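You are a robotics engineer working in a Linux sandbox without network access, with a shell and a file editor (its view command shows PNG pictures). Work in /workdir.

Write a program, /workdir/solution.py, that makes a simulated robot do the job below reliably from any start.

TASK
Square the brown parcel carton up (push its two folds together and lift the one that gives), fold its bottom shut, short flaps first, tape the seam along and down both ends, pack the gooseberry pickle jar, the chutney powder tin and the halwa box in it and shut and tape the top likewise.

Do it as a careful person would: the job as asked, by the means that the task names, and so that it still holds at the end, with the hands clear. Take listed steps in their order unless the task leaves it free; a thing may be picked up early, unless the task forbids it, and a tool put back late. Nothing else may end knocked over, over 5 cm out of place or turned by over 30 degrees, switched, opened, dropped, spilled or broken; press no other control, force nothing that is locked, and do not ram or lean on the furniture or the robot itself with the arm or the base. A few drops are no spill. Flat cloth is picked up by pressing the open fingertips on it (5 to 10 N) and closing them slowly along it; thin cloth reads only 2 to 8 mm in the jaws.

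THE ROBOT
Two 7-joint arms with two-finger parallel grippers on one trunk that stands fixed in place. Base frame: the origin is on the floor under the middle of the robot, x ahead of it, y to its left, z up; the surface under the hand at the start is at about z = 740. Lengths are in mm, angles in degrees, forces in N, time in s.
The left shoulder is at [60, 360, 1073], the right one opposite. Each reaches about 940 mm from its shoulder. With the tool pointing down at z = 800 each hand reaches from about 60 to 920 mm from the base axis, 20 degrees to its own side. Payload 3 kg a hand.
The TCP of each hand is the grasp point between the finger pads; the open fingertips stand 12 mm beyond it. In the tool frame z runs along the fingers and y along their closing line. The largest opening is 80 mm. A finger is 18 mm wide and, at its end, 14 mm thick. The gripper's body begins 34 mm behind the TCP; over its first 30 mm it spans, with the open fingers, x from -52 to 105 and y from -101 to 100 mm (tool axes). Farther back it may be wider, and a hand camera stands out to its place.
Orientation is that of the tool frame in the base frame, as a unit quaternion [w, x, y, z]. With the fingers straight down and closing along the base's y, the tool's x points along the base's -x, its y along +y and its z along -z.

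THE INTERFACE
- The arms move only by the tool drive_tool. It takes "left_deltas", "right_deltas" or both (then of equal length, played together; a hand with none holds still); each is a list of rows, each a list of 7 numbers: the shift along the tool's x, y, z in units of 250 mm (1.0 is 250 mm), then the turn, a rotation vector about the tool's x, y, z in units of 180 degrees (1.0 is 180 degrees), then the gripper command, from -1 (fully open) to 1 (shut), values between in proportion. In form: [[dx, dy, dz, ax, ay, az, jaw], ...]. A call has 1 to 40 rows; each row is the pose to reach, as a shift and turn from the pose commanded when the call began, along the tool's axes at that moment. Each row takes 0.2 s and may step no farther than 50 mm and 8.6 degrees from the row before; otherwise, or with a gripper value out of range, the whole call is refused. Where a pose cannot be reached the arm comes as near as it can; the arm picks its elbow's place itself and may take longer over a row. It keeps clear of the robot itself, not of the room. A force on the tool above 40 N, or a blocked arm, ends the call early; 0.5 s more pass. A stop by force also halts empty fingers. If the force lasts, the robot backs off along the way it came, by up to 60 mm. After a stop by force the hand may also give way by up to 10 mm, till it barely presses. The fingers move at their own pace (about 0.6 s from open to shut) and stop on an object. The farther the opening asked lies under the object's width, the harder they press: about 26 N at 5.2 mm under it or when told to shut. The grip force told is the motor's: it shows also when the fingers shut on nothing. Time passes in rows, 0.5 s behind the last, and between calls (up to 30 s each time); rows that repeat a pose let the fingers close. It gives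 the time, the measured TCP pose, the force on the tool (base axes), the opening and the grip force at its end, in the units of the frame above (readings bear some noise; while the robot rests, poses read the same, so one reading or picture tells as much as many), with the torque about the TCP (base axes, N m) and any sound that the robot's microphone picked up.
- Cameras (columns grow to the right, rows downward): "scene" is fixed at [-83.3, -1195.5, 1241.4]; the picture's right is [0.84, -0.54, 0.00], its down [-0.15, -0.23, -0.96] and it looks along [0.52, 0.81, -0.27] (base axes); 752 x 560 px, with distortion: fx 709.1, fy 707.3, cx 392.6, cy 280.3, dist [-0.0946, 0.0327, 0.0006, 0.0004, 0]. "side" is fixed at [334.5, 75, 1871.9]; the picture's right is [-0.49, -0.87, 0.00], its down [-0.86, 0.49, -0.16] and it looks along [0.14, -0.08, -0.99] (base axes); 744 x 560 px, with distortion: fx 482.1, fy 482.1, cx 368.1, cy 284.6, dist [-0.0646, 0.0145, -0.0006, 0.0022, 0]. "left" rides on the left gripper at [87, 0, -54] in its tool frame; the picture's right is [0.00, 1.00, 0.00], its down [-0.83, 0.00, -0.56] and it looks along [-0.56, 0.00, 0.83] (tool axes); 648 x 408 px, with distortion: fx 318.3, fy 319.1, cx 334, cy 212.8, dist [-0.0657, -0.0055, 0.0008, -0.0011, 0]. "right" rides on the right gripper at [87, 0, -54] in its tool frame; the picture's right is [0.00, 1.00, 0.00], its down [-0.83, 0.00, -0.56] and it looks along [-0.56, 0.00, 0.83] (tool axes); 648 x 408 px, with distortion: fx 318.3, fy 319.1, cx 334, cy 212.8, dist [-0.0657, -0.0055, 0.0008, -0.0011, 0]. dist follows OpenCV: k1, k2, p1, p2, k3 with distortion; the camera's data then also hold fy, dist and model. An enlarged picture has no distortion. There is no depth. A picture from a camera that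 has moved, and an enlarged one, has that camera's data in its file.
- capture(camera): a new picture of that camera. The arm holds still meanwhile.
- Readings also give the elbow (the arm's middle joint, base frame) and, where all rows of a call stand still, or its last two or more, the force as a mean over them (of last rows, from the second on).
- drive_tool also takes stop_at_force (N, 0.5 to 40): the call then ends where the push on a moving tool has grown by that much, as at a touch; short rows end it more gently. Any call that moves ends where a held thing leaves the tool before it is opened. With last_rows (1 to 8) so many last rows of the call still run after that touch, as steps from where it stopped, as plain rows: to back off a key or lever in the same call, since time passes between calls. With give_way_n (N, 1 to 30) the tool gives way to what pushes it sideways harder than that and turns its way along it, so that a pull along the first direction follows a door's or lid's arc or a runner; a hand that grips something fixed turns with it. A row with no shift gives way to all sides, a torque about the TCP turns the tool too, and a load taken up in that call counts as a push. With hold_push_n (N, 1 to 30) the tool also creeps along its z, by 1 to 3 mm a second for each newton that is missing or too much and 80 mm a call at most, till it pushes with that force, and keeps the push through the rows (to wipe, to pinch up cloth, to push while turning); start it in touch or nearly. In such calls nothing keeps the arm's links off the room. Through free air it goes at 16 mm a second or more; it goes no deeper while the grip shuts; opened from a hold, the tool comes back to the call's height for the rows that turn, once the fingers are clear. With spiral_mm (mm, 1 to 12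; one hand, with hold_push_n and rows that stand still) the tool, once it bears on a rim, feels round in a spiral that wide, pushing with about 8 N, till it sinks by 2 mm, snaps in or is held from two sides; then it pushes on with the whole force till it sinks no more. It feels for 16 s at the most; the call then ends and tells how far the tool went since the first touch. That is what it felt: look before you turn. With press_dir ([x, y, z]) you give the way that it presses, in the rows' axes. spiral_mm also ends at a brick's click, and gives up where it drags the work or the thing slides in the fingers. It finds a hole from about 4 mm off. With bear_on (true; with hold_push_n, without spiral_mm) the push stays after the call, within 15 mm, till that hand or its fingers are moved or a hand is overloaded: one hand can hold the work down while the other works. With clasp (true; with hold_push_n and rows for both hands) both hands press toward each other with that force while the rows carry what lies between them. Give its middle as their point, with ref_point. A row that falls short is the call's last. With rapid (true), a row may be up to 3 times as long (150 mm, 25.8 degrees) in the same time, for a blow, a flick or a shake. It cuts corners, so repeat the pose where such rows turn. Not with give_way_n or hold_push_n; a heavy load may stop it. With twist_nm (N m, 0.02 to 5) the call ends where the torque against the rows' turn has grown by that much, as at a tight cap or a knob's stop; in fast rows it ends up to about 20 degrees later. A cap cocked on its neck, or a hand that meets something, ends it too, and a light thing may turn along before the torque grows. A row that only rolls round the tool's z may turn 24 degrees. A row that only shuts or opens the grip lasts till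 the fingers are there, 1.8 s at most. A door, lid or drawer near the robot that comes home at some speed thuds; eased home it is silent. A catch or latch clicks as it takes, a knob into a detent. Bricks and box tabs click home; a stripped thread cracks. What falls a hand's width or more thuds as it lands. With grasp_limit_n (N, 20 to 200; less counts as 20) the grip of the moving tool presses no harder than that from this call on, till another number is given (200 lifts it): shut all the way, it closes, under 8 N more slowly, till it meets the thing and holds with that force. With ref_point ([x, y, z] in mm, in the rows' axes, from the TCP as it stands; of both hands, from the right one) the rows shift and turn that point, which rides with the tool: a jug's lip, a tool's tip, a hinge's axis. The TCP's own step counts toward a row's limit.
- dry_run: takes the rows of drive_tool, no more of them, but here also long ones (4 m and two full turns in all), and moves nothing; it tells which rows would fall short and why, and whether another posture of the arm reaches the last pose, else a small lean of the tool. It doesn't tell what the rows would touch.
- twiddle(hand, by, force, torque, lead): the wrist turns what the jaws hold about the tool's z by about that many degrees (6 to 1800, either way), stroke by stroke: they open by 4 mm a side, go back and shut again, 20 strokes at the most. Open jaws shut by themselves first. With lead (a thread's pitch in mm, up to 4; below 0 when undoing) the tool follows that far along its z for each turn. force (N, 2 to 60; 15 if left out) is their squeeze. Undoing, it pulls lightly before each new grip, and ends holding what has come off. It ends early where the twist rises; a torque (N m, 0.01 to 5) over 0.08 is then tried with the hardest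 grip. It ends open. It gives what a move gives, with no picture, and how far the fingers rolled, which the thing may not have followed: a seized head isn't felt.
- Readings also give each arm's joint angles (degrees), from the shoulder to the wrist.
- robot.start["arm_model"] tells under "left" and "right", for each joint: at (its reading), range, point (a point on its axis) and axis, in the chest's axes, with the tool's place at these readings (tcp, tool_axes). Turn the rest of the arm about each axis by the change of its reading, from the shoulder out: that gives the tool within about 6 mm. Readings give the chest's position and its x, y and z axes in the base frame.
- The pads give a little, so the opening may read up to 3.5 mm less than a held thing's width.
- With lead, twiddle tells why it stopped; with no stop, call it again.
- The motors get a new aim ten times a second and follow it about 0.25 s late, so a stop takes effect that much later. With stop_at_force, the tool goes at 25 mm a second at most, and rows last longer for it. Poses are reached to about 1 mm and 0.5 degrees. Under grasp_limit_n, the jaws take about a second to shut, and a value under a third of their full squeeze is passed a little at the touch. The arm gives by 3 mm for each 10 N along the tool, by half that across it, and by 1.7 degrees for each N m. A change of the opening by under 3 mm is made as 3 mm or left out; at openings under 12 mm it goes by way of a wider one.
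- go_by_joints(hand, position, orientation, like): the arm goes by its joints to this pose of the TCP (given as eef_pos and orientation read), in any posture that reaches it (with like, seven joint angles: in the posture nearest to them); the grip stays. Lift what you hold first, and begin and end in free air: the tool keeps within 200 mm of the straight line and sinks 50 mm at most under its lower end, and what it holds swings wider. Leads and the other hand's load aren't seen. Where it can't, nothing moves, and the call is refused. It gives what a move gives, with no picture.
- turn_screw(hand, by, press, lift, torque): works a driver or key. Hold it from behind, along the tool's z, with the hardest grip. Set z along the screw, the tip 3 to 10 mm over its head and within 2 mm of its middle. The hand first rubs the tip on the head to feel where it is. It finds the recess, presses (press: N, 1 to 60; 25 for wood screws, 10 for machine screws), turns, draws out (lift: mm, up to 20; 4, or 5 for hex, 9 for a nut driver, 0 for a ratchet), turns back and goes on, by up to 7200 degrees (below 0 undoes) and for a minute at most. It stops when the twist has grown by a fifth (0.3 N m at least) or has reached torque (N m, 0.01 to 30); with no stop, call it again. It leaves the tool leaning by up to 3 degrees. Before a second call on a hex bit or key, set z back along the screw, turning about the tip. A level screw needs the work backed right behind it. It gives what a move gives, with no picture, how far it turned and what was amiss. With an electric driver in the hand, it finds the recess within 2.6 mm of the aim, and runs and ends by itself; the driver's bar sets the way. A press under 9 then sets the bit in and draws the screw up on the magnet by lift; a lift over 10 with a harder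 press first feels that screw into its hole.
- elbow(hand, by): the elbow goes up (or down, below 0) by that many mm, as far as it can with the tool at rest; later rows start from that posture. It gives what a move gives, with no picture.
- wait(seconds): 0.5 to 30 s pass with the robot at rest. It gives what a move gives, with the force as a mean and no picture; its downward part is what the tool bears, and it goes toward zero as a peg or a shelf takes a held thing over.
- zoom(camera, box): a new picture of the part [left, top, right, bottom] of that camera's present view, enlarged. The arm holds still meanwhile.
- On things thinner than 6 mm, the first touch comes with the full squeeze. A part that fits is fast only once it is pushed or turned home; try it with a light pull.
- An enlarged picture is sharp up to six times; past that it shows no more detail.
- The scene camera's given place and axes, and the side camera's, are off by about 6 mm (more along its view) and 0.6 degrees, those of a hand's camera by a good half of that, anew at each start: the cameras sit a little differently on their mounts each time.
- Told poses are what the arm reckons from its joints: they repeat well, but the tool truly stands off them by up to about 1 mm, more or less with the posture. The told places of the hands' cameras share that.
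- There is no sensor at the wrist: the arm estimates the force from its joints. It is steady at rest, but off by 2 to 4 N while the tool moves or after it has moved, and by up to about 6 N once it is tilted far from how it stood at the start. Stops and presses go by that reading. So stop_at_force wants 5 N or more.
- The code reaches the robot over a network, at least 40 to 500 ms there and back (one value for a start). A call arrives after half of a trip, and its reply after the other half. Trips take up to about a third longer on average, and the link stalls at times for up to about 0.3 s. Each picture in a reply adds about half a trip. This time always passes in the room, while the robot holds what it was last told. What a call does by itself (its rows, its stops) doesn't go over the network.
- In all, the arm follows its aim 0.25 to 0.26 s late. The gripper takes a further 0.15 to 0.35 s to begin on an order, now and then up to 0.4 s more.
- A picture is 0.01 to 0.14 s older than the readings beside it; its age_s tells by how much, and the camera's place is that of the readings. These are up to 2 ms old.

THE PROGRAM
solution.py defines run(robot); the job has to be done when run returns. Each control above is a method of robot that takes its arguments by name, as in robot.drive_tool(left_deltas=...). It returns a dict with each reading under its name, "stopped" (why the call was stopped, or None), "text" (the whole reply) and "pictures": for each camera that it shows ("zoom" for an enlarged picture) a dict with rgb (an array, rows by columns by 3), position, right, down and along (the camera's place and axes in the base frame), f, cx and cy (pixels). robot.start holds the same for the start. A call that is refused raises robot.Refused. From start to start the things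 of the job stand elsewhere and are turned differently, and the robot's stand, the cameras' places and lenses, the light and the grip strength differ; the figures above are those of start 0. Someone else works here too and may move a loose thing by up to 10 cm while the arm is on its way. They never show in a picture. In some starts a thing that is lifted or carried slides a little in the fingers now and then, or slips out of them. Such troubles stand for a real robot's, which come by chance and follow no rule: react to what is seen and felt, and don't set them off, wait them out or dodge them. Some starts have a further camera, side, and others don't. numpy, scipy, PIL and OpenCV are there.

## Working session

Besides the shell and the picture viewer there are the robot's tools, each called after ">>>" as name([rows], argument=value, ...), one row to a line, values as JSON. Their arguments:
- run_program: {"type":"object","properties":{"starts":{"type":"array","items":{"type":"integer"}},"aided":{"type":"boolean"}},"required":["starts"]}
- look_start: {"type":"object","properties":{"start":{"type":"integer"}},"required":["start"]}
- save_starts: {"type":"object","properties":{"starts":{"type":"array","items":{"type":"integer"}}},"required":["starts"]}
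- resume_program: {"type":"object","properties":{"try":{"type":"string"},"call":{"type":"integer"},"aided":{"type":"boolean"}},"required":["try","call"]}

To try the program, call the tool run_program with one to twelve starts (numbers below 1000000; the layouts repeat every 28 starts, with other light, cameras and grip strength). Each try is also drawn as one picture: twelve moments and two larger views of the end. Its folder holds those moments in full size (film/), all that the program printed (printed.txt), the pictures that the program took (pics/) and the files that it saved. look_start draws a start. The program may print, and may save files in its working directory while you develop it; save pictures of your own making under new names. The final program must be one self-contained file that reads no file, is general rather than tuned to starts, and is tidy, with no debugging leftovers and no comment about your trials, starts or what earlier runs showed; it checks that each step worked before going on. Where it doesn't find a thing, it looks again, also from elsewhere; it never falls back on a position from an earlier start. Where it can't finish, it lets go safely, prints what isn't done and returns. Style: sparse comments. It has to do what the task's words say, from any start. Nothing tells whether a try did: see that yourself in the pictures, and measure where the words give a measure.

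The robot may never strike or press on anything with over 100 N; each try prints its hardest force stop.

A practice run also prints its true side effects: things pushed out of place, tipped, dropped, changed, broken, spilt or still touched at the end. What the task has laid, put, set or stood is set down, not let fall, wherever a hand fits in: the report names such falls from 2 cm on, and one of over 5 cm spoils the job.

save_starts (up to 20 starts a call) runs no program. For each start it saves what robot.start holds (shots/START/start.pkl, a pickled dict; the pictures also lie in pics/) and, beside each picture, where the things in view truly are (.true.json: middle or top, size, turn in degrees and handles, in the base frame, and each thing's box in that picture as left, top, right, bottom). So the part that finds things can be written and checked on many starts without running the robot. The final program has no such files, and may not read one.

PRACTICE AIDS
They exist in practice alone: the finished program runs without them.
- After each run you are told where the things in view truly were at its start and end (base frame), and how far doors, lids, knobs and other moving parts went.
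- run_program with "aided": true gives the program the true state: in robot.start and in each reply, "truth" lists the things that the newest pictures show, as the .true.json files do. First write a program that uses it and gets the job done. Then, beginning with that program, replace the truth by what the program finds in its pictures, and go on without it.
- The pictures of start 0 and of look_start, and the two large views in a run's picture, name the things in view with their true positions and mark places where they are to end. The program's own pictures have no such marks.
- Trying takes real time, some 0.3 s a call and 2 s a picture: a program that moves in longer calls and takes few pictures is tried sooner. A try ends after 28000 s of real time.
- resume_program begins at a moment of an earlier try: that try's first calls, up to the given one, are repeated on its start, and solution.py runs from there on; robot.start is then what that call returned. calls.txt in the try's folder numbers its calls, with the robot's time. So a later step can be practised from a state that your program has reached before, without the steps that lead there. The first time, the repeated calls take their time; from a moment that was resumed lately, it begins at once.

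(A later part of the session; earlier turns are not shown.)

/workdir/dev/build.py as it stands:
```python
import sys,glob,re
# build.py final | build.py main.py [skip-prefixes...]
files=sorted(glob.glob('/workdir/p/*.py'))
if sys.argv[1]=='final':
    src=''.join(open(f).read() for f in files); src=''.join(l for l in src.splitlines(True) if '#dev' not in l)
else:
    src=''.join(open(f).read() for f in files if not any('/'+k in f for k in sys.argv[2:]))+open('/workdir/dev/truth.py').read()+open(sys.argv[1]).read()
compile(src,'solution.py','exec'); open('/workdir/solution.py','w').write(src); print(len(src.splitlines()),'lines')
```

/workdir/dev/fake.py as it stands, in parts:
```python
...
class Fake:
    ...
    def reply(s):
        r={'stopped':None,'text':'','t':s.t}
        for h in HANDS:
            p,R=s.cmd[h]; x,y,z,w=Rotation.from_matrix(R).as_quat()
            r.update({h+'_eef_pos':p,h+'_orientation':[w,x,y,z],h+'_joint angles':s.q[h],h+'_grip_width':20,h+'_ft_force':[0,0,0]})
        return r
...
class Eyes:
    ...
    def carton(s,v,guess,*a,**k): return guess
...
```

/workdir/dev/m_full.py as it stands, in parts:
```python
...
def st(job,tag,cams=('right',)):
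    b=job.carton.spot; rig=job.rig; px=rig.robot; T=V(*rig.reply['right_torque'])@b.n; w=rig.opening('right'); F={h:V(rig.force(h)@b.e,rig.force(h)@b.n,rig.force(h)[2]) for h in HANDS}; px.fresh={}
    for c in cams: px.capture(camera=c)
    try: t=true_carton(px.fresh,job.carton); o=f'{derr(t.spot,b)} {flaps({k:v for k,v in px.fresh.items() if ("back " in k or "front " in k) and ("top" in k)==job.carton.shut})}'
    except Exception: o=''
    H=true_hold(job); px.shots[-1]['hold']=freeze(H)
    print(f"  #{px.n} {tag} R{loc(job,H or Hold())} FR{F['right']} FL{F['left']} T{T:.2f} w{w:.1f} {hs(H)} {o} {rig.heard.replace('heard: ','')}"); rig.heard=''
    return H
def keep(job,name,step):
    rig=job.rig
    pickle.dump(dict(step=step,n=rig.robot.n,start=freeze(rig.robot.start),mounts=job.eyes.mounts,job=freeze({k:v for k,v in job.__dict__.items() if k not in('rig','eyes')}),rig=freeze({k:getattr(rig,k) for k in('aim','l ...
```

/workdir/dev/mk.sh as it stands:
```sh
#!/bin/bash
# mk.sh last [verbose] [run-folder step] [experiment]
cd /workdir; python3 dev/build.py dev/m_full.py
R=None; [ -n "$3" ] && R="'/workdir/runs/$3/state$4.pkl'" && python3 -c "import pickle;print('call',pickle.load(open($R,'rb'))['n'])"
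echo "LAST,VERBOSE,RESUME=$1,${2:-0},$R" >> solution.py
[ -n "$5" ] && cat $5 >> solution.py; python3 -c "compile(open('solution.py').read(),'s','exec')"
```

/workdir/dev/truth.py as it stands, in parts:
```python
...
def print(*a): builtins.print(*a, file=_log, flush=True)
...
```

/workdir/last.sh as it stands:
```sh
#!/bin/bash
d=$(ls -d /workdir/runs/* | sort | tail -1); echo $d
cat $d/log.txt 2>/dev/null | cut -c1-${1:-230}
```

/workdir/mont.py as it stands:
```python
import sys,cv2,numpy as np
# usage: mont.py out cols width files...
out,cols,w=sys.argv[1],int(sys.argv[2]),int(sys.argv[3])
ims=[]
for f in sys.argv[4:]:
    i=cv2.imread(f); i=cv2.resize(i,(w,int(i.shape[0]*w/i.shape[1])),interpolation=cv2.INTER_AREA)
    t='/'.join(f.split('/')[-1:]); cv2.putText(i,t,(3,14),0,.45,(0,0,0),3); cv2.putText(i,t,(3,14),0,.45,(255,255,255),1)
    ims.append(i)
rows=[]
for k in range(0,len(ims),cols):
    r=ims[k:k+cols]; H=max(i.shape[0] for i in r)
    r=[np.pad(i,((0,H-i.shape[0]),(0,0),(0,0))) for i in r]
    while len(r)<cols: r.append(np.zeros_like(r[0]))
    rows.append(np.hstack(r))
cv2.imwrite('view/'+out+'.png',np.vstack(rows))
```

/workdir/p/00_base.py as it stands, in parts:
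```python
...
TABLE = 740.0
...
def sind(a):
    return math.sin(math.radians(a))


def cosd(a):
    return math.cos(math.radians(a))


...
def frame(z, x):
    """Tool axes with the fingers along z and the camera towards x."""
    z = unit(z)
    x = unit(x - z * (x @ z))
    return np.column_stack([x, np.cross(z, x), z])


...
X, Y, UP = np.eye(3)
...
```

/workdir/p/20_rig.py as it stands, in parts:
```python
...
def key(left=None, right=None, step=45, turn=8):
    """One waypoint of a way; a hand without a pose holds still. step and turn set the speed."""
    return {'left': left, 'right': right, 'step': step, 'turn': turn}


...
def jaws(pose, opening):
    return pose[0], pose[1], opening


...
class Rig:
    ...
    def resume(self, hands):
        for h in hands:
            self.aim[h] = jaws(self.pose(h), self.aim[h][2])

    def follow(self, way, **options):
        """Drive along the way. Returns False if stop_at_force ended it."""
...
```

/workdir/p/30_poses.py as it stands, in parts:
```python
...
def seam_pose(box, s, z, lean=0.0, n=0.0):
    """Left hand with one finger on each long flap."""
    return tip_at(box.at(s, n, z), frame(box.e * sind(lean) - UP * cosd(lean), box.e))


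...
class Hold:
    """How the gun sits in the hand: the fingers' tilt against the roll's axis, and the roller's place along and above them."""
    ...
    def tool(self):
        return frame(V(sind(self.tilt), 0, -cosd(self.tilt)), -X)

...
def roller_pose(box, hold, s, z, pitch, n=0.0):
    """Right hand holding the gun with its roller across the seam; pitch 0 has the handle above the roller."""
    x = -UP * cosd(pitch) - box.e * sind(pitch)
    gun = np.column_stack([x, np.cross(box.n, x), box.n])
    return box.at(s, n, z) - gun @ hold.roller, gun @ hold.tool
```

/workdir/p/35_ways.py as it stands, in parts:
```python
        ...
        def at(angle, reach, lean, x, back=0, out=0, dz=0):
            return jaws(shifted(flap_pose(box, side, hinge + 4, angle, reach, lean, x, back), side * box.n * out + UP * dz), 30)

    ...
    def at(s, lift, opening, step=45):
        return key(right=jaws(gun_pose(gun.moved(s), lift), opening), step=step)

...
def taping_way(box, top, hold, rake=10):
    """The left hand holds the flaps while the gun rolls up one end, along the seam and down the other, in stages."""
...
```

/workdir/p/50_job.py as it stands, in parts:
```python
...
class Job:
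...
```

View /workdir/view/a.png

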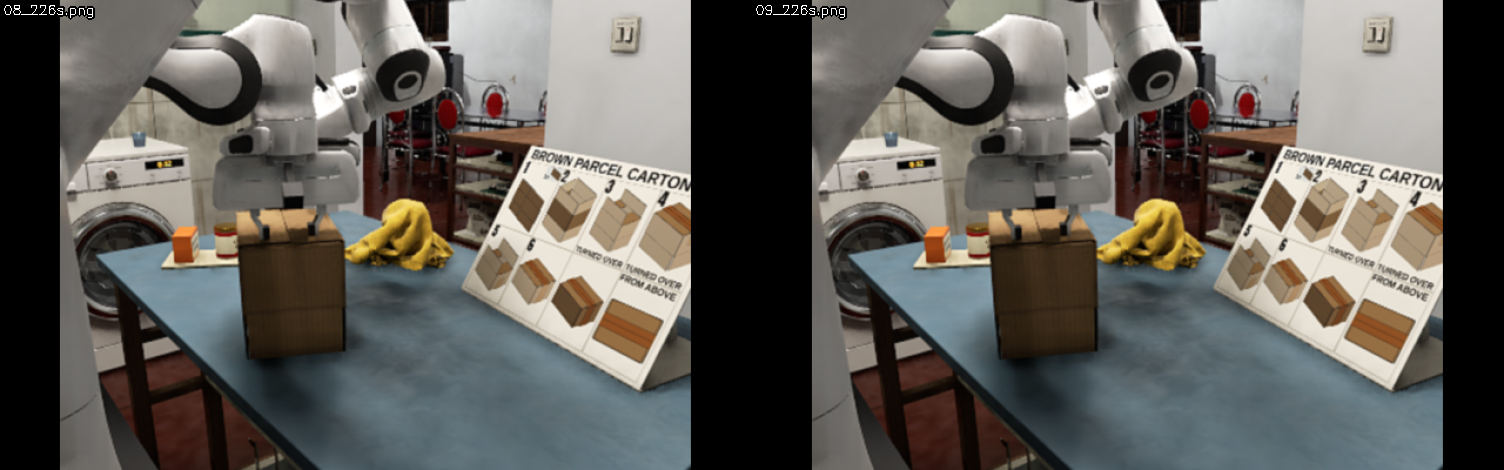

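```bash
cd /workdir; cat > dev/x.py <<'E'
def tape(self):
    box=self.carton.spot; rig=self.rig; top=self.carton.hinge+6; H=Hold(18.4,173.3,0)
    def go(s,z,pitch,step=4,**k): rig.follow([key(right=roller_pose(box,H,s,top+z,pitch),step=step,turn=5)],**k)
    for pitch in (18,26):
        go(-128,-48,pitch,20); st(self,('free',pitch))
        for s in (-110,-104,-98):
            go(s,-48,pitch); st(self,(s,pitch))
        go(-98,-38,pitch); st(self,('up',pitch))
    go(-140,-48,10,20)
    rig.follow([key(jaws(seam_pose(box,70,top+70),76),step=15),key(seam_pose(box,20,top+90,0,-200))])
    p=box.at(-150,-300,top+60); R=frame(box.n*cosd(30)-UP*sind(30),-UP)
    rig.follow([key(seam_pose(box,-100,top+130,0,-260)),key((box.at(-150,-170,top+130),frame(box.n*cosd(65)-UP*sind(65),-box.n)))])
    rig.robot.capture(camera='left'); rig.robot.capture(camera='scene')
Job.tape=tape
E
dev/mk.sh 7 None 074_start21 R dev/x.py
```

```text
1578 lines
call 77
```

>>> resume_program(try="074_start21", call=77, aided=true)

```text
start 21: the program ran to its end; ended at 239 s after 25 calls; force stops 0; side effects: parcel gun is still touched; picture: runs/075_start21/film.png
truly, at the start (base frame, mm): brown parcel carton middle [490.0, -10.0, 742.0], turned -90.0 degrees; gooseberry pickle jar middle [606.0, 249.0, 782.0], turned 59.0 degrees; brown parcel carton inside top [445.0, -10.0, 813.0], turned -90.0 degrees; chutney powder tin middle [529.0, 295.0, 783.0], turned 59.0 degrees; halwa box middle [452.0, 341.0, 778.0], turned 59.0 degrees; brown parcel carton back wall middle [490.0, -150.0, 751.0], turned to 178.0 degrees (shut 90.0, open 0.0); brown parcel carton left wall middle [490.0, 20.0, 748.0], turned to 2.0 degrees (shut 90.0, open 0.0); brown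 parcel carton back bottom flap middle [404.0, -150.0, 751.0], turned to 0.0 degrees (shut 90.0, open 0.0); brown parcel carton right wall middle [490.0, -180.0, 744.0], turned to 2.0 degrees (shut 90.0, open 0.0); brown parcel carton front bottom flap middle [404.0, -10.0, 742.0], turned to 0.0 degrees (shut 90.0, open 0.0); brown parcel carton back top flap middle [576.0, -150.0, 751.0], turned to 0.0 degrees (shut 90.0, open 0.0); brown parcel carton left bottom flap middle [408.0, 20.0, 748.0], turned to 0.0 degrees (shut 90.0, open 0.0); brown parcel carton front top flap middle [576.0, -10.0, 742.0], turned to 0.0 degrees (shut 90.0, open 0.0); brown parcel carton right bottom flap middle [408.0, -180.0, 744.0], turned to -0.0 degrees (shut 90.0, open 0.0); brown parcel carton left top flap middle [572.0, 20.0, 748.0], turned to 0.0 degrees (shut 90.0, open 0.0); food board middle [529.0, 295.0, 744.0], turned 59.0 degrees
truly, at the end (base frame, mm): brown parcel carton middle [390.0, -70.0, 861.0], turned -115.0 degrees; gooseberry pickle jar middle [606.0, 249.0, 782.0], turned 59.0 degrees; brown parcel carton inside top [455.0, -100.0, 906.0], turned -115.0 degrees; chutney powder tin middle [529.0, 295.0, 783.0], turned 59.0 degrees; halwa box middle [452.0, 341.0, 778.0], turned 59.0 degrees; blue tape gun middle [525.0, 47.0, 1013.0], turned 59.0 degrees; brown parcel carton left bottom flap middle [480.0, -42.0, 909.0], turned to 88.6 degrees (shut 90.0, open 0.0); brown parcel carton front bottom flap middle [415.0, -82.0, 934.0], turned to 52.4 degrees (shut 90.0, open 0.0); brown parcel carton left wall middle [496.0, -10.0, 861.0], turned to 87.3 degrees (shut 90.0, open 0.0); brown parcel carton back bottom flap middle [492.0, -124.0, 934.0], turned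 to 52.3 degrees (shut 90.0, open 0.0); brown parcel carton back wall middle [517.0, -136.0, 861.0], turned to 92.7 degrees (shut 90.0, open 0.0); brown parcel carton right bottom flap middle [427.0, -164.0, 909.0], turned to 88.6 degrees (shut 90.0, open 0.0); brown parcel carton left top flap middle [496.0, -10.0, 779.0], turned to -0.3 degrees (shut 90.0, open 0.0); brown parcel carton right wall middle [411.0, -195.0, 861.0], turned to 87.3 degrees (shut 90.0, open 0.0); brown parcel carton front top flap middle [390.0, -70.0, 775.0], turned to 1.6 degrees (shut 90.0, open 0.0); brown parcel carton back top flap middle [517.0, -135.0, 775.0], turned to 1.4 degrees (shut 90.0, open 0.0)
truly, parts that move: brown parcel carton back wall turns from 90 (shut) to 0 (open) degrees: 178 at the start, 92.7 to 178 on the way, 92.7 at the end; brown parcel carton left wall turns from 90 (shut) to 0 (open) degrees: 2 at the start, 2 to 87.3 on the way, 87.3 at the end; brown parcel carton back bottom flap turns from 90 (shut) to 0 (open) degrees: 0 at the start, 0 to 89.9 on the way, 52.3 at the end; brown parcel carton right wall turns from 90 (shut) to 0 (open) degrees: 2 at the start, 2 to 87.3 on the way, 87.3 at the end; brown parcel carton front bottom flap turns from 90 (shut) to 0 (open) degrees: 0 at the start, 0 to 90 on the way, 52.4 at the end; brown parcel carton back top flap turns from 90 (shut) to 0 (open) degrees: 0 at the start, 0 to 1.8 on the way, 1.4 at the end; brown parcel carton left bottom flap turns from 90 (shut) to 0 (open) degrees: 0 at the start, 0 to 89.7 on the way, 88.6 at the end; brown parcel carton front top flap turns from 90 (shut) to 0 (open) degrees: 0 at the start, 0 to 1.7 on the way, 1.6 at the end
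```

```bash
cd /workdir; ./last.sh 200; ls runs/075*/pics | tail -4
```

```text
/workdir/runs/075_start21
== 7 tape the bottom #77 t0 real0
  #79 ('free', 18) R(-128,2,-47) FR[-0.7 -1.1 -4.6] FL[-1.7 -1.1 11. ] T0.06 w22.0 hold(18.7,173.6,0.2) y[16.9 -0.2] (1.0,-1.1,-0.2) bb=90 fb=90 
  #81 (-110, 18) R(-117,3,-45) FR[-7.3 -1.2 -3.1] FL[-0.7 -0.1 10.6] T0.70 w22.0 hold(18.0,173.5,-0.2) y[18.  -0.3] (1.2,-1.0,-0.1) bb=90 fb=90 
  #83 (-104, 18) R(-111,5,-44) FR[-7.5 -0.4 -3.9] FL[-0.2 -0.5 10.8] T0.81 w22.8 hold(17.5,172.7,-0.2) y[18.2 -3.1] (1.4,-1.0,-0.2) bb=90 fb=90 
  #85 (-98, 18) R(-106,2,-44) FR[-7.8 -1.  -4.9] FL[ 2.5  0.8 10.7] T0.96 w23.2 hold(18.2,172.6,-0.3) y[19.6 -4.3] (2.1,-0.9,-0.2) bb=90 fb=90 
  #87 ('up', 18) R(-104,5,-36) FR[-4.  -0.3 -8.3] FL[ 2.1 -0.4 10.5] T0.58 w23.2 hold(17.6,172.8,-0.2) y[19.8 -4.8] (1.9,-0.8,-0.1) bb=90 fb=90 
  #89 ('free', 26) R(-130,4,-48) FR[-0.5 -0.2 -5.2] FL[-1.2  0.1 11.8] T0.14 w22.0 hold(17.4,175.1,-0.2) y[17.6 -0. ] (1.1,-1.0,-0.1) bb=90 fb=90 
  #91 (-110, 26) R(-117,5,-46) FR[-7.1 -0.1 -4.2] FL[ 2.6  1.7 11.7] T0.69 w22.8 hold(17.3,174.7,-0.2) y[19.3 -3.4] (2.0,-0.9,-0.2) bb=90 fb=90 
  #93 (-104, 26) R(-111,4,-46) FR[-6.7 -1.5 -4.1] FL[ 2.3  2.9 11.1] T1.03 w23.6 hold(17.4,175.0,-0.3) y[20.7 -5.1] (2.0,-0.8,-0.2) bb=90 fb=90 
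  #95 (-98, 26) R(-105,6,-45) FR[-7.  -0.3 -4.4] FL[ 1.3  2.2 11.2] T0.80 w24.3 hold(16.8,174.6,-0.5) y[21.7 -7.7] (1.4,-1.0,-0.1) bb=90 fb=90 
  #97 ('up', 26) R(-103,7,-36) FR[-3.2  0.3 -7.6] FL[ 0.8  2.3 10.5] T0.82 w24.3 hold(16.9,174.5,0.1) y[20.8 -7.1] (1.1,-1.1,-0.1) bb=90 fb=90 
== end #102 t239 real55
129_left.json
129_left.png
131_scene.json
131_scene.png
```

```bash
cd /workdir; python3 mont.py a 2 752 runs/075_start21/pics/129_left.png runs/075_start21/pics/131_scene.png; grep -l rip runs/*/log.txt runs/*/printed.txt 2>/dev/null | tr '\n' ' '
```

```text
runs/012_start21/log.txt runs/022_start21/log.txt runs/026_start21/log.txt runs/032_start21/log.txt runs/033_start21/log.txt runs/035_start21/log.txt runs/036_start21/log.txt runs/037_start21/log.txt runs/038_start21/log.txt runs/041_start21/log.txt runs/044_start21/log.txt runs/052_start21/log.txt runs/055_start21/log.txt runs/057_start21/log.txt runs/069_start21/log.txt runs/072_start21/log.txt runs/003_start0/printed.txt 
```

View /workdir/view/a.png

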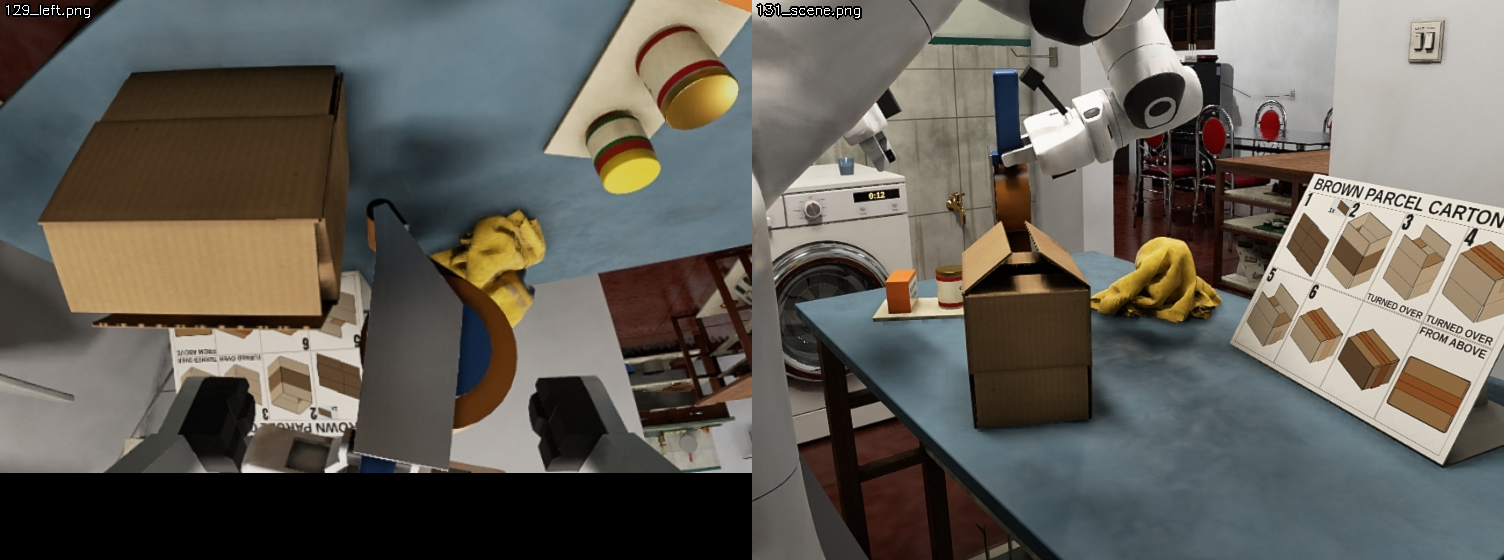

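```bash
cd /workdir; for r in 032 033 035 036 037 038 041 044; do echo "--$r"; grep -E "heard|R \[" runs/${r}_start21/log.txt | cut -c1-150 | head -14; done | head -110
```

```text
--032
hold FL [-1.9  0.4  8.4] FR [-1.9  1.1 -1.7] [423.0, -60.0, 861.0] -118.0 90 bb=-1 bt=1 bw=93 fb=-1 ft=-0 lb=100 lt=0 lw=87 rb=106 rt=0 rw=87 
[-1.4 74.3] FL [-2.9 -1.2  6.8] FR [ 1.2  1.3 -1.1] [423.0, -60.0, 861.0] -118.0 90 bb=-1 bt=1 bw=93 fb=-1 ft=0 lb=101 lt=0 lw=87 rb=108 rt=0 rw=87 
[13.7 68.2] FL [-3.6 -0.4  6.8] FR [ 2.5 -1.7  8.7] [423.0, -60.0, 861.0] -118.0 90 bb=11 bt=0 bw=93 fb=-1 ft=0 lb=101 lt=0 lw=87 rb=108 rt=0 rw=87 
[29.1 58.4] FL [-3.5 -0.6  6.6] FR [ 2.1 -0.6  7.9] [423.0, -60.0, 861.0] -118.0 90 bb=27 bt=0 bw=93 fb=-1 ft=0 lb=101 lt=0 lw=87 rb=108 rt=0 rw=87 
[42.  41.7] FL [-3.3 -0.4  6.5] FR [0.9 0.7 6. ] [423.0, -60.0, 861.0] -118.0 90 bb=36 bt=0 bw=93 fb=-1 ft=0 lb=101 lt=0 lw=87 rb=108 rt=0 rw=87 short
--033
reach FL [ 0.4 -0.7 -0.8] FR [-3.8  2.4 -1.3] [415.0, -72.0, 861.0] -117.0 90 bb=-1 bt=0 bw=90 fb=-1 ft=0 lb=50 lt=0 lw=90 rb=52 rt=-0 rw=90 
30 FL [ 1.2 -0.3  2.7] FR [-3.4  2.7 -1. ] [421.0, -64.0, 861.0] -118.0 90 bb=-1 bt=0 bw=92 fb=-1 ft=0 lb=66 lt=-0 lw=88 rb=63 rt=0 rw=88 
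hold FL [-1.3 -2.1  9.8] FR [-2.8  1.6 -1.4] [424.0, -59.0, 861.0] -119.0 90 bb=-1 bt=1 bw=93 fb=-1 ft=0 lb=100 lt=-0 lw=87 rb=106 rt=0 rw=87 
[-1.4 74.3] FL [-1.   2.2  7.3] FR [ 0.6  0.3 -1.4] [424.0, -59.0, 861.0] -119.0 90 bb=-1 bt=0 bw=93 fb=-1 ft=0 lb=101 lt=-0 lw=87 rb=108 rt=0 rw=87 
[13.7 68.2] FL [-1.6  2.7  7. ] FR [1.1 0.7 9.4] [423.0, -59.0, 861.0] -119.0 90 bb=10 bt=0 bw=93 fb=-1 ft=1 lb=101 lt=-0 lw=87 rb=108 rt=0 rw=87 
[29.1 58.4] FL [-2.2  2.9  6.9] FR [ 1.2 -0.8  7.2] [423.0, -59.0, 861.0] -119.0 90 bb=27 bt=0 bw=93 fb=-1 ft=1 lb=101 lt=-0 lw=87 rb=108 rt=0 rw=87 
[42.  41.7] FL [-2.6  2.5  6.2] FR [ 1.9 -0.7 11.6] [423.0, -59.0, 861.0] -119.0 90 bb=44 bt=-0 bw=93 fb=-1 ft=1 lb=101 lt=-0 lw=87 rb=108 rt=0 rw=87 
[38.  21.7] FL [-2.3  1.   3.3] FR [-0.5  1.1  7.9] [430.0, -62.0, 861.0] -119.0 90 bb=69 bt=6 bw=93 fb=-1 ft=-2 lb=101 lt=-0 lw=87 rb=109 rt=0 rw=87 
[34.   2.7] FL [-1.9  1.8  4. ] FR [-1.6  0.8 10.5] [430.0, -63.0, 861.0] -119.0 90 bb=91 bt=6 bw=93 fb=-1 ft=-2 lb=101 lt=-0 lw=87 rb=109 rt=0 rw=87 
left up FL [ 0.2  1.3 -1.4] FR [-1.2  1.2 11.9] [428.0, -61.0, 861.0] -119.0 90 bb=90 bt=4 bw=93 fb=-1 ft=0 lb=90 lt=-0 lw=87 rb=90 rt=0 rw=87 short l
[-0.8 73.7] FL [-4.1  3.   0.7] FR [ 3.1  0.  14.4] [404.0, -47.0, 861.0] -123.0 90 bb=64 bt=-6 bw=90 fb=15 ft=1 lb=88 lt=-0 lw=90 rb=88 rt=0 rw=90 
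[13.7 68.3] FL [-5.   2.1  0.6] FR [ 4.4 -0.3 13.5] [404.0, -47.0, 861.0] -123.0 90 bb=64 bt=-6 bw=91 fb=27 ft=1 lb=88 lt=-0 lw=89 rb=88 rt=0 rw=89 
[28.6 58.9] FL [-5.3  1.6  3.4] FR [ 4.4 -0.7 13.9] [405.0, -46.0, 861.0] -123.0 90 bb=64 bt=-6 bw=91 fb=41 ft=1 lb=87 lt=-0 lw=89 rb=88 rt=0 rw=89 
[42.9 40.8] FL [-5.1  0.2  4.7] FR [ 3.2  0.3 14.4] [405.0, -45.0, 861.0] -123.0 90 bb=64 bt=-7 bw=91 fb=60 ft=2 lb=88 lt=-0 lw=89 rb=88 rt=0 rw=89 
--035
start FL [ 2.  -1.8  8.3] FR [-0.1  2.2 -5.8] [404.0, -47.0, 861.0] -122.0 90 bb=88 bt=2 bw=91 fb=89 ft=4 lb=90 lw=89 rb=90 rt=0 rw=89 short right
near FL [1.2 0.1 8.4] FR [ 0.3  1.4 -4.9] [404.0, -47.0, 861.0] -122.0 90 bb=88 bt=2 bw=91 fb=89 ft=4 lb=90 lw=89 rb=90 rt=0 rw=89 
touch FL [ 0.8 -1.1  8.4] FR [ 2.3  4.6 -4.9] [404.0, -47.0, 861.0] -122.0 90 bb=88 bt=2 bw=91 fb=89 ft=4 lb=90 lw=89 rb=90 rt=0 rw=89 
--036
press FL [ 0.8 -1.3  8.1] FR [ 1.9  4.8 -5.3] [404.0, -47.0, 861.0] -122.0 90 bb=88 bt=2 bw=91 fb=89 ft=4 lb=90 lw=89 rb=90 rt=0 rw=89 
up FL [ 0.6 -1.8  8.1] FR [ 1.6  2.5 -9.3] [404.0, -47.0, 861.0] -122.0 90 bb=88 bt=2 bw=91 fb=89 ft=4 lb=90 lw=89 rb=90 rt=0 rw=89 
corner [ 533.4   25.9 1113.8] F [ 1.9  2.5 -1.1] T [0.56, -0.17, 0.5] w 22.4 19.8  c[-44.1  18.5  15.4] h[ 43.9  -1.3 -14.3] ['heard: rip'] 
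corner FL [ 0.6 -1.4  7.3] FR [ 1.9  2.5 -1.1] [404.0, -47.0, 861.0] -122.0 90 bb=89 bt=2 bw=91 fb=90 ft=4 lb=90 lw=89 rb=90 rt=0 rw=89 
["right joints allow a turn about the tool's z of: [50.0, -310.0]", 'heard: rip', 'stops so far: 1, the hardest at 40 N']
top [ 513.9   -7.2 1112.8] F [0.1 2.5 2.2] T [-0.05, 0.02, 0.71] w 22.0 20.5  c[-44.9  17.5  15.2] h[ 44.1  -0.  -13.7] ['heard: rip'] 
top FL [ 1.5 -1.   7.2] FR [0.1 2.5 2.2] [404.0, -47.0, 861.0] -122.0 90 bb=90 bt=2 bw=91 fb=90 ft=4 lb=90 lw=89 rb=90 rt=0 rw=89 
["right joints allow a turn about the tool's z of: [60.0, -310.0]", 'heard: rip', 'stops so far: 1, the hardest at 40 N']
--037
left off FL [ 1.8 -2.1 -0.7] FR [-0.1  1.1  3. ] [404.0, -47.0, 861.0] -122.0 90 bb=90 bw=91 fb=90 ft=4 lb=90 lt=-0 lw=89 rb=90 rt=0 rw=89 
top [ 453.  -102.2 1116.8] F [ 1.5  3.4 15.9] T [0.78, -0.03, 0.67] w 22.0 19.9  c[-44.8  17.4  14.5] h[ 43.9  -0.3 -14.2] ['heard: rip, rip'] 
top FL [ 0.1 -0.6  1. ] FR [ 1.5  3.4 15.9] [404.0, -47.0, 861.0] -122.0 90 bb=90 bw=91 fb=90 ft=4 lb=90 lt=-0 lw=89 rb=90 rt=0 rw=89 
top [ 392.2 -200.5 1105.2] F [0.3 2.5 0.1] T [0.51, -0.06, 0.67] w 22.8 19.4  c[-42.   20.   14.9] h[ 45.4  -2.3 -14.6] ['heard: rip, rip, rip'] 
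top FL [ 0.7 -1.4  0.7] FR [0.3 2.5 0.1] [404.0, -48.0, 861.0] -122.0 90 bb=90 bw=91 fb=90 ft=3 lb=90 lt=-0 lw=89 rb=90 rt=0 rw=89 
hold FL [0.3 0.6 9.5] FR [-0.2  0.4 -1.8] [405.0, -48.0, 861.0] -122.0 90 bb=90 bt=3 bw=91 fb=90 ft=2 lb=90 lt=-0 lw=89 rb=90 rw=89 
--038
top [ 356.4 -261.5 1081.1] F [0.8 1.2 2.7] T [0.48, -0.13, 0.54] w 22.0 20.5  c[-43.2  17.6  14.9] h[ 44.6  -0.6 -14.5] ['heard: rip'] 
top FL [-0.4  0.7 -1. ] FR [0.8 1.2 2.7] [404.0, -48.0, 861.0] -122.0 90 bb=90 bw=91 fb=90 ft=3 lb=90 lt=-0 lw=89 rb=90 rt=0 rw=89 
hold FL [-0.5  1.3  8.3] FR [1.  1.4 1. ] [404.0, -48.0, 861.0] -122.0 90 bb=90 bt=3 bw=91 fb=90 ft=3 lb=90 lt=-0 lw=89 rb=90 rw=89 
corner FL [-0.4  0.7  9. ] FR [-1.3  0.7 -3.7] [405.0, -48.0, 861.0] -122.0 90 bb=90 bt=3 bw=91 fb=90 ft=3 lb=90 lt=-0 lw=89 rb=90 rw=89 
down FL [-0.2  0.9  9.2] FR [ 0.4  2.1 -3.7] [405.0, -48.0, 861.0] -122.0 90 bb=90 bt=3 bw=91 fb=90 ft=3 lb=90 lt=-0 lw=89 rb=90 rw=89 
down FL [ 0.9 -0.4  8.7] FR [-0.3  0.3 -3.2] [405.0, -48.0, 861.0] -122.0 90 bb=90 bt=3 bw=91 fb=90 ft=3 lb=90 lt=-0 lw=89 rb=90 rw=89 
--041
118 R [ 0.2  0.1 -3.8] L [ 0.2 -0.6 15.9] T 0.14 22.0 [] None
116 R [ 0.8  0.3 -4. ] L [ 0.1 -0.9 16.2] T 0.04 22.0 [] None
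114 R [ 3.4 -0.2 -4.2] L [-1.3 -1.3 16.2] T 0.11 22.0 [] None
113 R [ 5.5  0.1 -4. ] L [-2.1 -1.  14.6] T 0.26 22.0 ['heard: rip'] None
112 R [ 6.2 -0.5 -4.4] L [-2.7 -0.2 14.5] T 0.04 22.0 [] None
 FL [ 1.2  2.4 14.5] FR [-3.7 -5.  -4.4] [406.0, -47.0, 863.0] -122.0 90 bb=90 bt=3 bw=91 fb=90 ft=2 lb=90 lt=-0 lw=89 rb=90 rw=89 
-20 R [ 6.1  0.5 -2.6] L [-3.9  0.1 14.3] T 0.06 22.0 ['heard: rip'] None
-30 R [ 5.9 -0.4 -3.2] L [-3.4  0.9 13.5] T 0.03 22.0 [] None
-40 R [ 6.  -0.3 -2.5] L [-3.9  1.1 13.4] T 0.08 22.0 ['heard: rip'] None
-50 R [ 7.6  0.2 -1.8] L [-3.3  1.4 13.2] T 0.1 22.0 [] None
-60 R [ 8.4 -0.6 -1.7] L [-3.6  0.7 12.8] T 0.02 22.0 [] None
 FL [ 2.5  2.7 12.8] FR [-4.9 -6.8 -1.7] [407.0, -47.0, 861.0] -121.0 90 bb=90 bt=3 bw=91 fb=90 ft=2 lb=90 lt=-0 lw=89 rb=90 rw=89 
off R [-0.5 -1.  -4.2] L [-3.7  0.1 12.8] T 0.11 22.0 [] None
off R [-1.9  0.7 -5.4] L [-3.6  0.5 13.2] T -0.1 22.0 [] None
--044
free R [-2.5 -1.1 -6. ] L [-0.5  0.  14.6] T 0.07 22.0 [] None
-118 R [-1.8 -0.9 -4.8] L [ 0.2  0.5 14.6] T -0.06 22.0 [] None
-115 R [-3.  -0.5 -5.6] L [-0.   0.2 14.6] T 0.21 22.0 [] None
-113 R [-4.7 -0.1 -6.5] L [ 0.1  0.4 14.8] T 0.72 22.0 [] None
-111 R [-5.  -0.3 -6.8] L [ 0.2 -0.2 14.9] T 0.88 22.0 [] None
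-109 R [-5.1 -0.7 -6. ] L [ 0.7  1.  14.6] T 0.77 22.0 [] None
-106 R [-5.7  0.7 -5.7] L [ 0.1  0.3 14.8] T 0.96 22.4 [] None
-103 R [-4.3  0.3 -6.1] L [-0.2 -0.1 15.2] T 0.77 22.8 [] None
-99 R [-4.4 -0.3 -5.9] L [ 0.2  0.5 15. ] T 0.82 23.2 [] None
-95 R [-5.3 -0.6 -4.4] L [ 0.2  0.2 14.9] T 0.75 23.6 ['heard: rip'] None
pried [ 524.4   11.3 1061.9] F [ 2.5  4.7 -4.4] T [0.72, -0.28, 0.57] w 23.6 19.6  c[-42.8  21.5  13.8] h[ 44.6  -4.2 -13.7] ['heard: rip'] 
free R [ 0.5  0.3 -6.8] L [ 0.   0.1 14.7] T 0.34 22.0 [] None
quick R [-4.8 -1.  -3.5] L [-0.4 -0.3 15. ] T 0.88 23.2 [] None
free R [ 0.2  0.8 -5.4] L [ 0.2  0.5 15.4] T 0.13 22.0 [] None
```

```bash
cd /workdir; cat > dev/x.py <<'E'
def tape(self):
    box=self.carton.spot; rig=self.rig; top=self.carton.hinge+6; H=Hold(18.4,173.3,0)
    def K(s,z,pitch,step=4): return key(right=roller_pose(box,H,s,top+z,pitch),step=step,turn=5)
    def go(*way,**k): rig.follow(list(way),**k)
    for z in (-44,-26,-8):
        go(K(-135,z,4,20))
        go(K(-118,z,4,12),K(-104,z,4),K(-104,z,4)); got='rip' in rig.heard; st(self,('slow',z))
        for a,b in ((-135,-104),(-150,-101),(-175,-98)):
            if got: break
            go(K(a,z,4,20))
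            go(K(b,z,4,140),K(b,z,4),K(-125,z,4,30),rapid=a<-160); got='rip' in rig.heard; h=st(self,('jab',a,z))
    H=Hold(18.4,(h or H).along,0)
    go(K(-110,-8,4),K(-109,2,4)); st(self,'edge')
    go(K(-100,8,6),K(-90,8,8)); st(self,'over')
    for s in (-80,-70,-60,-50): go(K(s,8,8,6)); st(self,s)
    keep(self,'S',7)
Job.tape=tape
E
dev/mk.sh 7 None 074_start21 R dev/x.py
```

```text
1578 lines
call 77
```

>>> resume_program(try="074_start21", call=77, aided=true)

```text
start 21: the program ran to its end; ended at 249 s after 36 calls; force stops 0; side effects: parcel back bottom is still touched; parcel front bottom is still touched; parcel gun is still touched; picture: runs/076_start21/film.png
truly, at the start (base frame, mm): brown parcel carton middle [490.0, -10.0, 742.0], turned -90.0 degrees; gooseberry pickle jar middle [606.0, 249.0, 782.0], turned 59.0 degrees; brown parcel carton inside top [445.0, -10.0, 813.0], turned -90.0 degrees; chutney powder tin middle [529.0, 295.0, 783.0], turned 59.0 degrees; halwa box middle [452.0, 341.0, 778.0], turned 59.0 degrees; brown parcel carton back wall middle [490.0, -150.0, 751.0], turned to 178.0 degrees (shut 90.0, open 0.0); brown parcel carton left wall middle [490.0, 20.0, 748.0], turned to 2.0 degrees (shut 90.0, open 0.0); brown parcel carton back bottom flap middle [404.0, -150.0, 751.0], turned to 0.0 degrees (shut 90.0, open 0.0); brown parcel carton right wall middle [490.0, -180.0, 744.0], turned to 2.0 degrees (shut 90.0, open 0.0); brown parcel carton front bottom flap middle [404.0, -10.0, 742.0], turned to 0.0 degrees (shut 90.0, open 0.0); brown parcel carton back top flap middle [576.0, -150.0, 751.0], turned to 0.0 degrees (shut 90.0, open 0.0); brown parcel carton left bottom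 flap middle [408.0, 20.0, 748.0], turned to 0.0 degrees (shut 90.0, open 0.0); brown parcel carton front top flap middle [576.0, -10.0, 742.0], turned to 0.0 degrees (shut 90.0, open 0.0); brown parcel carton right bottom flap middle [408.0, -180.0, 744.0], turned to -0.0 degrees (shut 90.0, open 0.0); brown parcel carton left top flap middle [572.0, 20.0, 748.0], turned to 0.0 degrees (shut 90.0, open 0.0); food board middle [529.0, 295.0, 744.0], turned 59.0 degrees
truly, at the end (base frame, mm): brown parcel carton middle [390.0, -70.0, 861.0], turned -115.0 degrees; gooseberry pickle jar middle [606.0, 249.0, 782.0], turned 59.0 degrees; brown parcel carton inside top [456.0, -100.0, 906.0], turned -115.0 degrees; chutney powder tin middle [529.0, 295.0, 783.0], turned 59.0 degrees; halwa box middle [452.0, 341.0, 778.0], turned 59.0 degrees; brown parcel carton right bottom flap middle [428.0, -164.0, 908.0], turned to 89.7 degrees (shut 90.0, open 0.0); blue tape gun middle [491.0, -29.0, 1073.0], turned 55.0 degrees; brown parcel carton right wall middle [412.0, -196.0, 861.0], turned to 87.2 degrees (shut 90.0, open 0.0); brown parcel carton back bottom flap middle [486.0, -121.0, 912.0], turned to 89.9 degrees (shut 90.0, open 0.0); brown parcel carton front bottom flap middle [423.0, -85.0, 912.0], turned to 90.0 degrees (shut 90.0, open 0.0); brown parcel carton back wall middle [518.0, -136.0, 861.0], turned to 92.8 degrees (shut 90.0, open 0.0); brown parcel carton left bottom flap middle [480.0, -42.0, 908.0], turned to 89.7 degrees (shut 90.0, open 0.0); brown parcel carton right top flap middle [412.0, -196.0, 779.0], turned to 0.0 degrees (shut 90.0, open 0.0); brown parcel carton back top flap middle [517.0, -136.0, 775.0], turned to 1.5 degrees (shut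 90.0, open 0.0); brown parcel carton front top flap middle [391.0, -71.0, 775.0], turned to 1.4 degrees (shut 90.0, open 0.0); brown parcel carton left wall middle [497.0, -11.0, 861.0], turned to 87.2 degrees (shut 90.0, open 0.0)
truly, parts that move: brown parcel carton back wall turns from 90 (shut) to 0 (open) degrees: 178 at the start, 92.8 to 178 on the way, 92.8 at the end; brown parcel carton left wall turns from 90 (shut) to 0 (open) degrees: 2 at the start, 2 to 87.2 on the way, 87.2 at the end; brown parcel carton back bottom flap turns from 90 (shut) to 0 (open) degrees: 0 at the start, 0 to 89.9 on the way, 89.9 at the end; brown parcel carton right wall turns from 90 (shut) to 0 (open) degrees: 2 at the start, 2 to 87.2 on the way, 87.2 at the end; brown parcel carton front bottom flap turns from 90 (shut) to 0 (open) degrees: 0 at the start, 0 to 90 on the way, 90 at the end; brown parcel carton back top flap turns from 90 (shut) to 0 (open) degrees: 0 at the start, 0 to 1.5 on the way, 1.5 at the end; brown parcel carton left bottom flap turns from 90 (shut) to 0 (open) degrees: 0 at the start, 0 to 89.7 on the way, 89.7 at the end; brown parcel carton front top flap turns from 90 (shut) to 0 (open) degrees: 0 at the start, 0 to 1.8 on the way, 1.4 at the end
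```

```bash
cd /workdir; ./last.sh 200
```

```text
/workdir/runs/076_start21
== 7 tape the bottom #77 t0 real0
  #80 ('slow', -44) R(-109,1,-43) FR[-7.  -0.3 -4.5] FL[-0.3  0.3 10.7] T0.72 w22.4 hold(18.6,173.2,-0.2) y[18.3 -1.7] (1.1,-1.0,-0.1) bb=90 fb=90 
  #83 ('jab', -135, -44) R(-125,4,-44) FR[ 0.9 -0.7 -5.9] FL[-0.9  1.3 10.3] T0.22 w22.0 hold(17.8,174.1,0.1) y[17.2  0.2] (1.0,-1.1,-0.2) bb=90 fb=90 
  #86 ('jab', -150, -44) R(-126,3,-45) FR[ 1.2 -1.3 -5.9] FL[ 1.7  0.7 10.5] T0.11 w22.0 hold(17.8,175.3,-0.1) y[16.7 -0.2] (1.1,-1.0,-0.1) bb=90 fb=90 rip
  #89 ('slow', -26) R(-110,4,-27) FR[-4.8 -1.4 -4.5] FL[ 2.1  0.2 10.8] T0.77 w22.4 hold(17.8,175.6,-0.2) y[18.2 -1.2] (1.2,-1.0,-0.0) bb=90 fb=90 
  #92 ('jab', -135, -26) R(-124,6,-28) FR[ 0.1 -0.4 -6.6] FL[ 0.4  2.  10.4] T0.23 w22.0 hold(17.0,176.7,-0.3) y[16.8  0.2] (1.1,-1.0,-0.1) bb=90 fb=90 rip
  #95 ('slow', -8) R(-110,5,-10) FR[-6.   1.4 -5.1] FL[ 2.1  1.7 10.4] T0.62 w22.4 hold(17.2,176.5,0.1) y[18.7 -1.1] (1.3,-1.0,-0.0) bb=90 fb=90 
  #98 ('jab', -135, -8) R(-124,7,-11) FR[ 0.7  0.6 -4.7] FL[-1.1  0.4  9.7] T0.03 w22.0 hold(17.1,178.0,0.3) y[17.   0.2] (1.1,-1.0,-0.1) bb=90 fb=90 
  #101 ('jab', -150, -8) R(-125,5,-12) FR[ 0.1  1.2 -5.1] FL[0.2 0.7 9.8] T0.17 w22.0 hold(17.3,178.3,-0.3) y[17.5  0.3] (1.1,-1.1,-0.1) bb=90 fb=90 rip
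  #103 edge R(-110,6,3) FR[-0.6 -0.1 -5.9] FL[-0.6  0.5 10. ] T0.33 w22.0 hold(17.1,178.5,0.1) y[16.8  0.1] (1.2,-1.0,-0.2) bb=90 fb=90 
  #105 over R(-90,6,10) FR[-2.5 -1.8 -1.9] FL[-0.6  0.6  9.9] T0.25 w22.0 hold(17.0,178.9,0.0) y[17.7 -0.1] (1.1,-0.9,-0.1) bb=90 fb=90 rip
  #107 -80 R(-80,6,10) FR[-1.6 -1.4 -2.7] FL[-0.9  0.7  9.8] T0.16 w22.0 hold(16.9,178.5,-0.0) y[16.6 -0.3] (1.1,-0.9,-0.1) bb=90 fb=90 rip
  #109 -70 R(-70,6,10) FR[-1.7 -2.3 -1.8] FL[-0.8  1.   9.6] T0.26 w22.0 hold(17.2,178.9,0.2) y[17.5 -0.4] (1.1,-0.9,-0.1) bb=90 fb=90 
  #111 -60 R(-59,7,10) FR[-3.4 -2.3 -1.5] FL[-0.6  0.6 10.1] T0.04 w22.0 hold(16.9,178.7,0.3) y[17.3  0.3] (1.1,-0.9,-0.1) bb=90 fb=90 rip
  #113 -50 R(-52,6,10) FR[-3.  -1.3 -1.5] FL[-0.5  0.4  9.8] T0.16 w22.0 hold(17.0,178.7,0.4) y[17.4 -0.5] (1.1,-0.9,-0.1) bb=90 fb=90 rip
== end #113 t249 real77
```

```bash
cd /workdir; ls runs/076_start21/pics/*right.png | tr '\n' ' '; ls runs/074_start21/pics/*right.png | head -5; python3 mont.py a 2 648 $(ls runs/074_start21/pics/*right.png | sed -n '4,5p') $(ls runs/076_start21/pics/*right.png | sed -n '1p;13p')
```

```text
runs/076_start21/pics/108_right.png runs/076_start21/pics/111_right.png runs/076_start21/pics/114_right.png runs/076_start21/pics/117_right.png runs/076_start21/pics/121_right.png runs/076_start21/pics/124_right.png runs/076_start21/pics/127_right.png runs/076_start21/pics/130_right.png runs/076_start21/pics/132_right.png runs/076_start21/pics/135_right.png runs/076_start21/pics/137_right.png runs/076_start21/pics/139_right.png runs/076_start21/pics/141_right.png runs/076_start21/pics/143_right.png runs/074_start21/pics/081_right.png
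runs/074_start21/pics/085_right.png
runs/074_start21/pics/089_right.png
runs/074_start21/pics/098_right.png
runs/074_start21/pics/102_right.png
```

View /workdir/view/a.png

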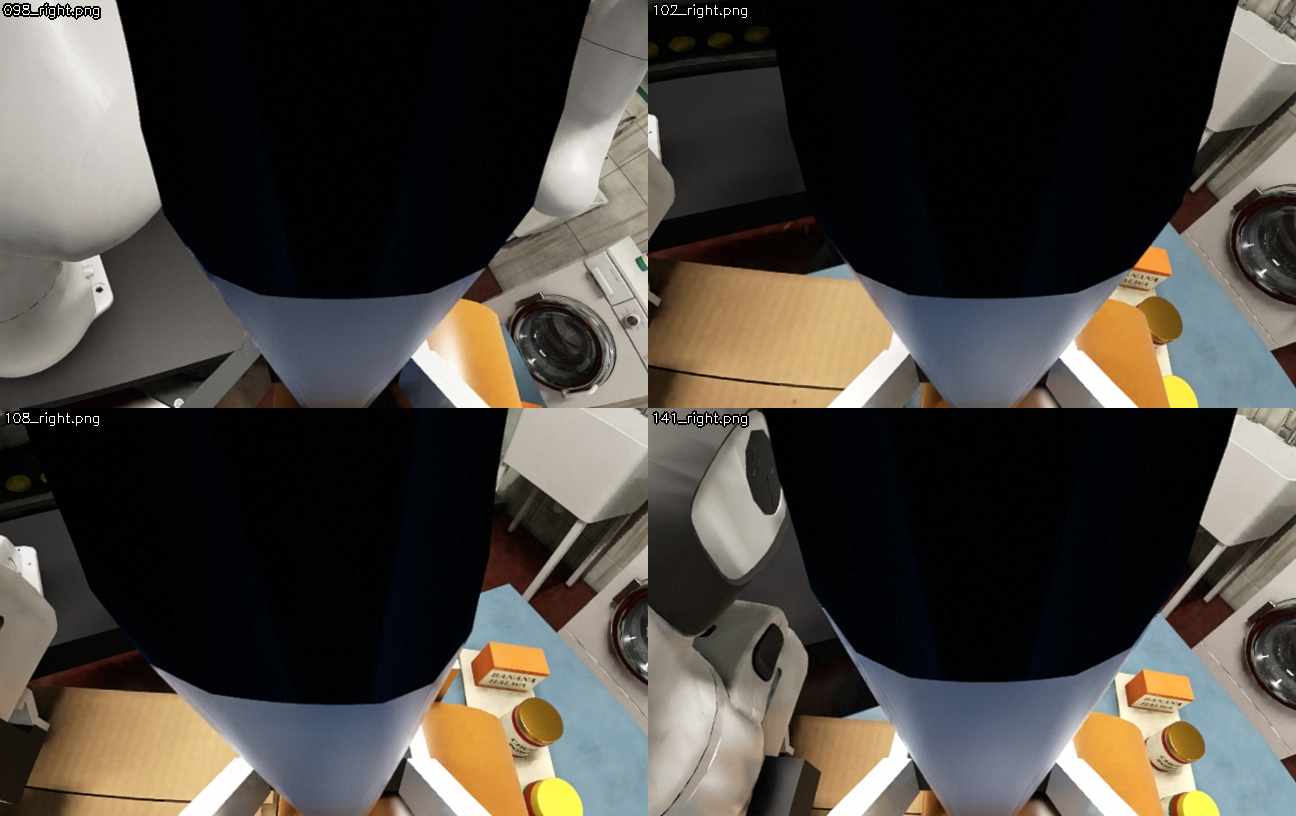

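```bash
cd /workdir; cat > dev/x.py <<'E'
def tape(self):
    box=self.carton.spot; rig=self.rig; top=self.carton.hinge+6; H=Hold(17,178.7,0.3); stages=taping_way(box,top,H)
    def K(s,z,pitch,step=4,n=0): return key(right=roller_pose(box,H,s,top+z,pitch,n),step=step,turn=5)
    def go(*way,**k): rig.follow(list(way),**k)
    def press(s,pitch,n,step=5):
        p,R,_=rig.aim['right']; z=(p+R@H.tool.T@H.roller)[2]-TABLE-top
        go(K(s,z,pitch,step,n),hold_push_n=9,press_dir=(R.T@-UP).tolist()); rig.resume(['right']); st(self,(s,n))
        if s==-16: print(rig.reply['text'][-500:])
    go(*stages['along'][:3]); st(self,'off')
    press(-16,10,0); press(1,10,12); press(18,12,18); press(35,15,24); press(52,18,30); press(69,22,36); press(86,25,42)
    go(K(130,60,25,20)); st(self,'up',('right','side'))
    go(K(250,60,25,20)); st(self,'away')
    go(key((box.at(-20,-90,top+200),frame(-UP,-box.n))))
    rig.robot.capture(camera='left')
    go(key((box.at(-230,-60,top+120),frame(-UP+box.e*.3,-box.e-box.n*.5))))
    rig.robot.capture(camera='left')
Job.tape=tape
E
dev/mk.sh 7 None 076_start21 S dev/x.py
```

```text
1578 lines
call 113
```

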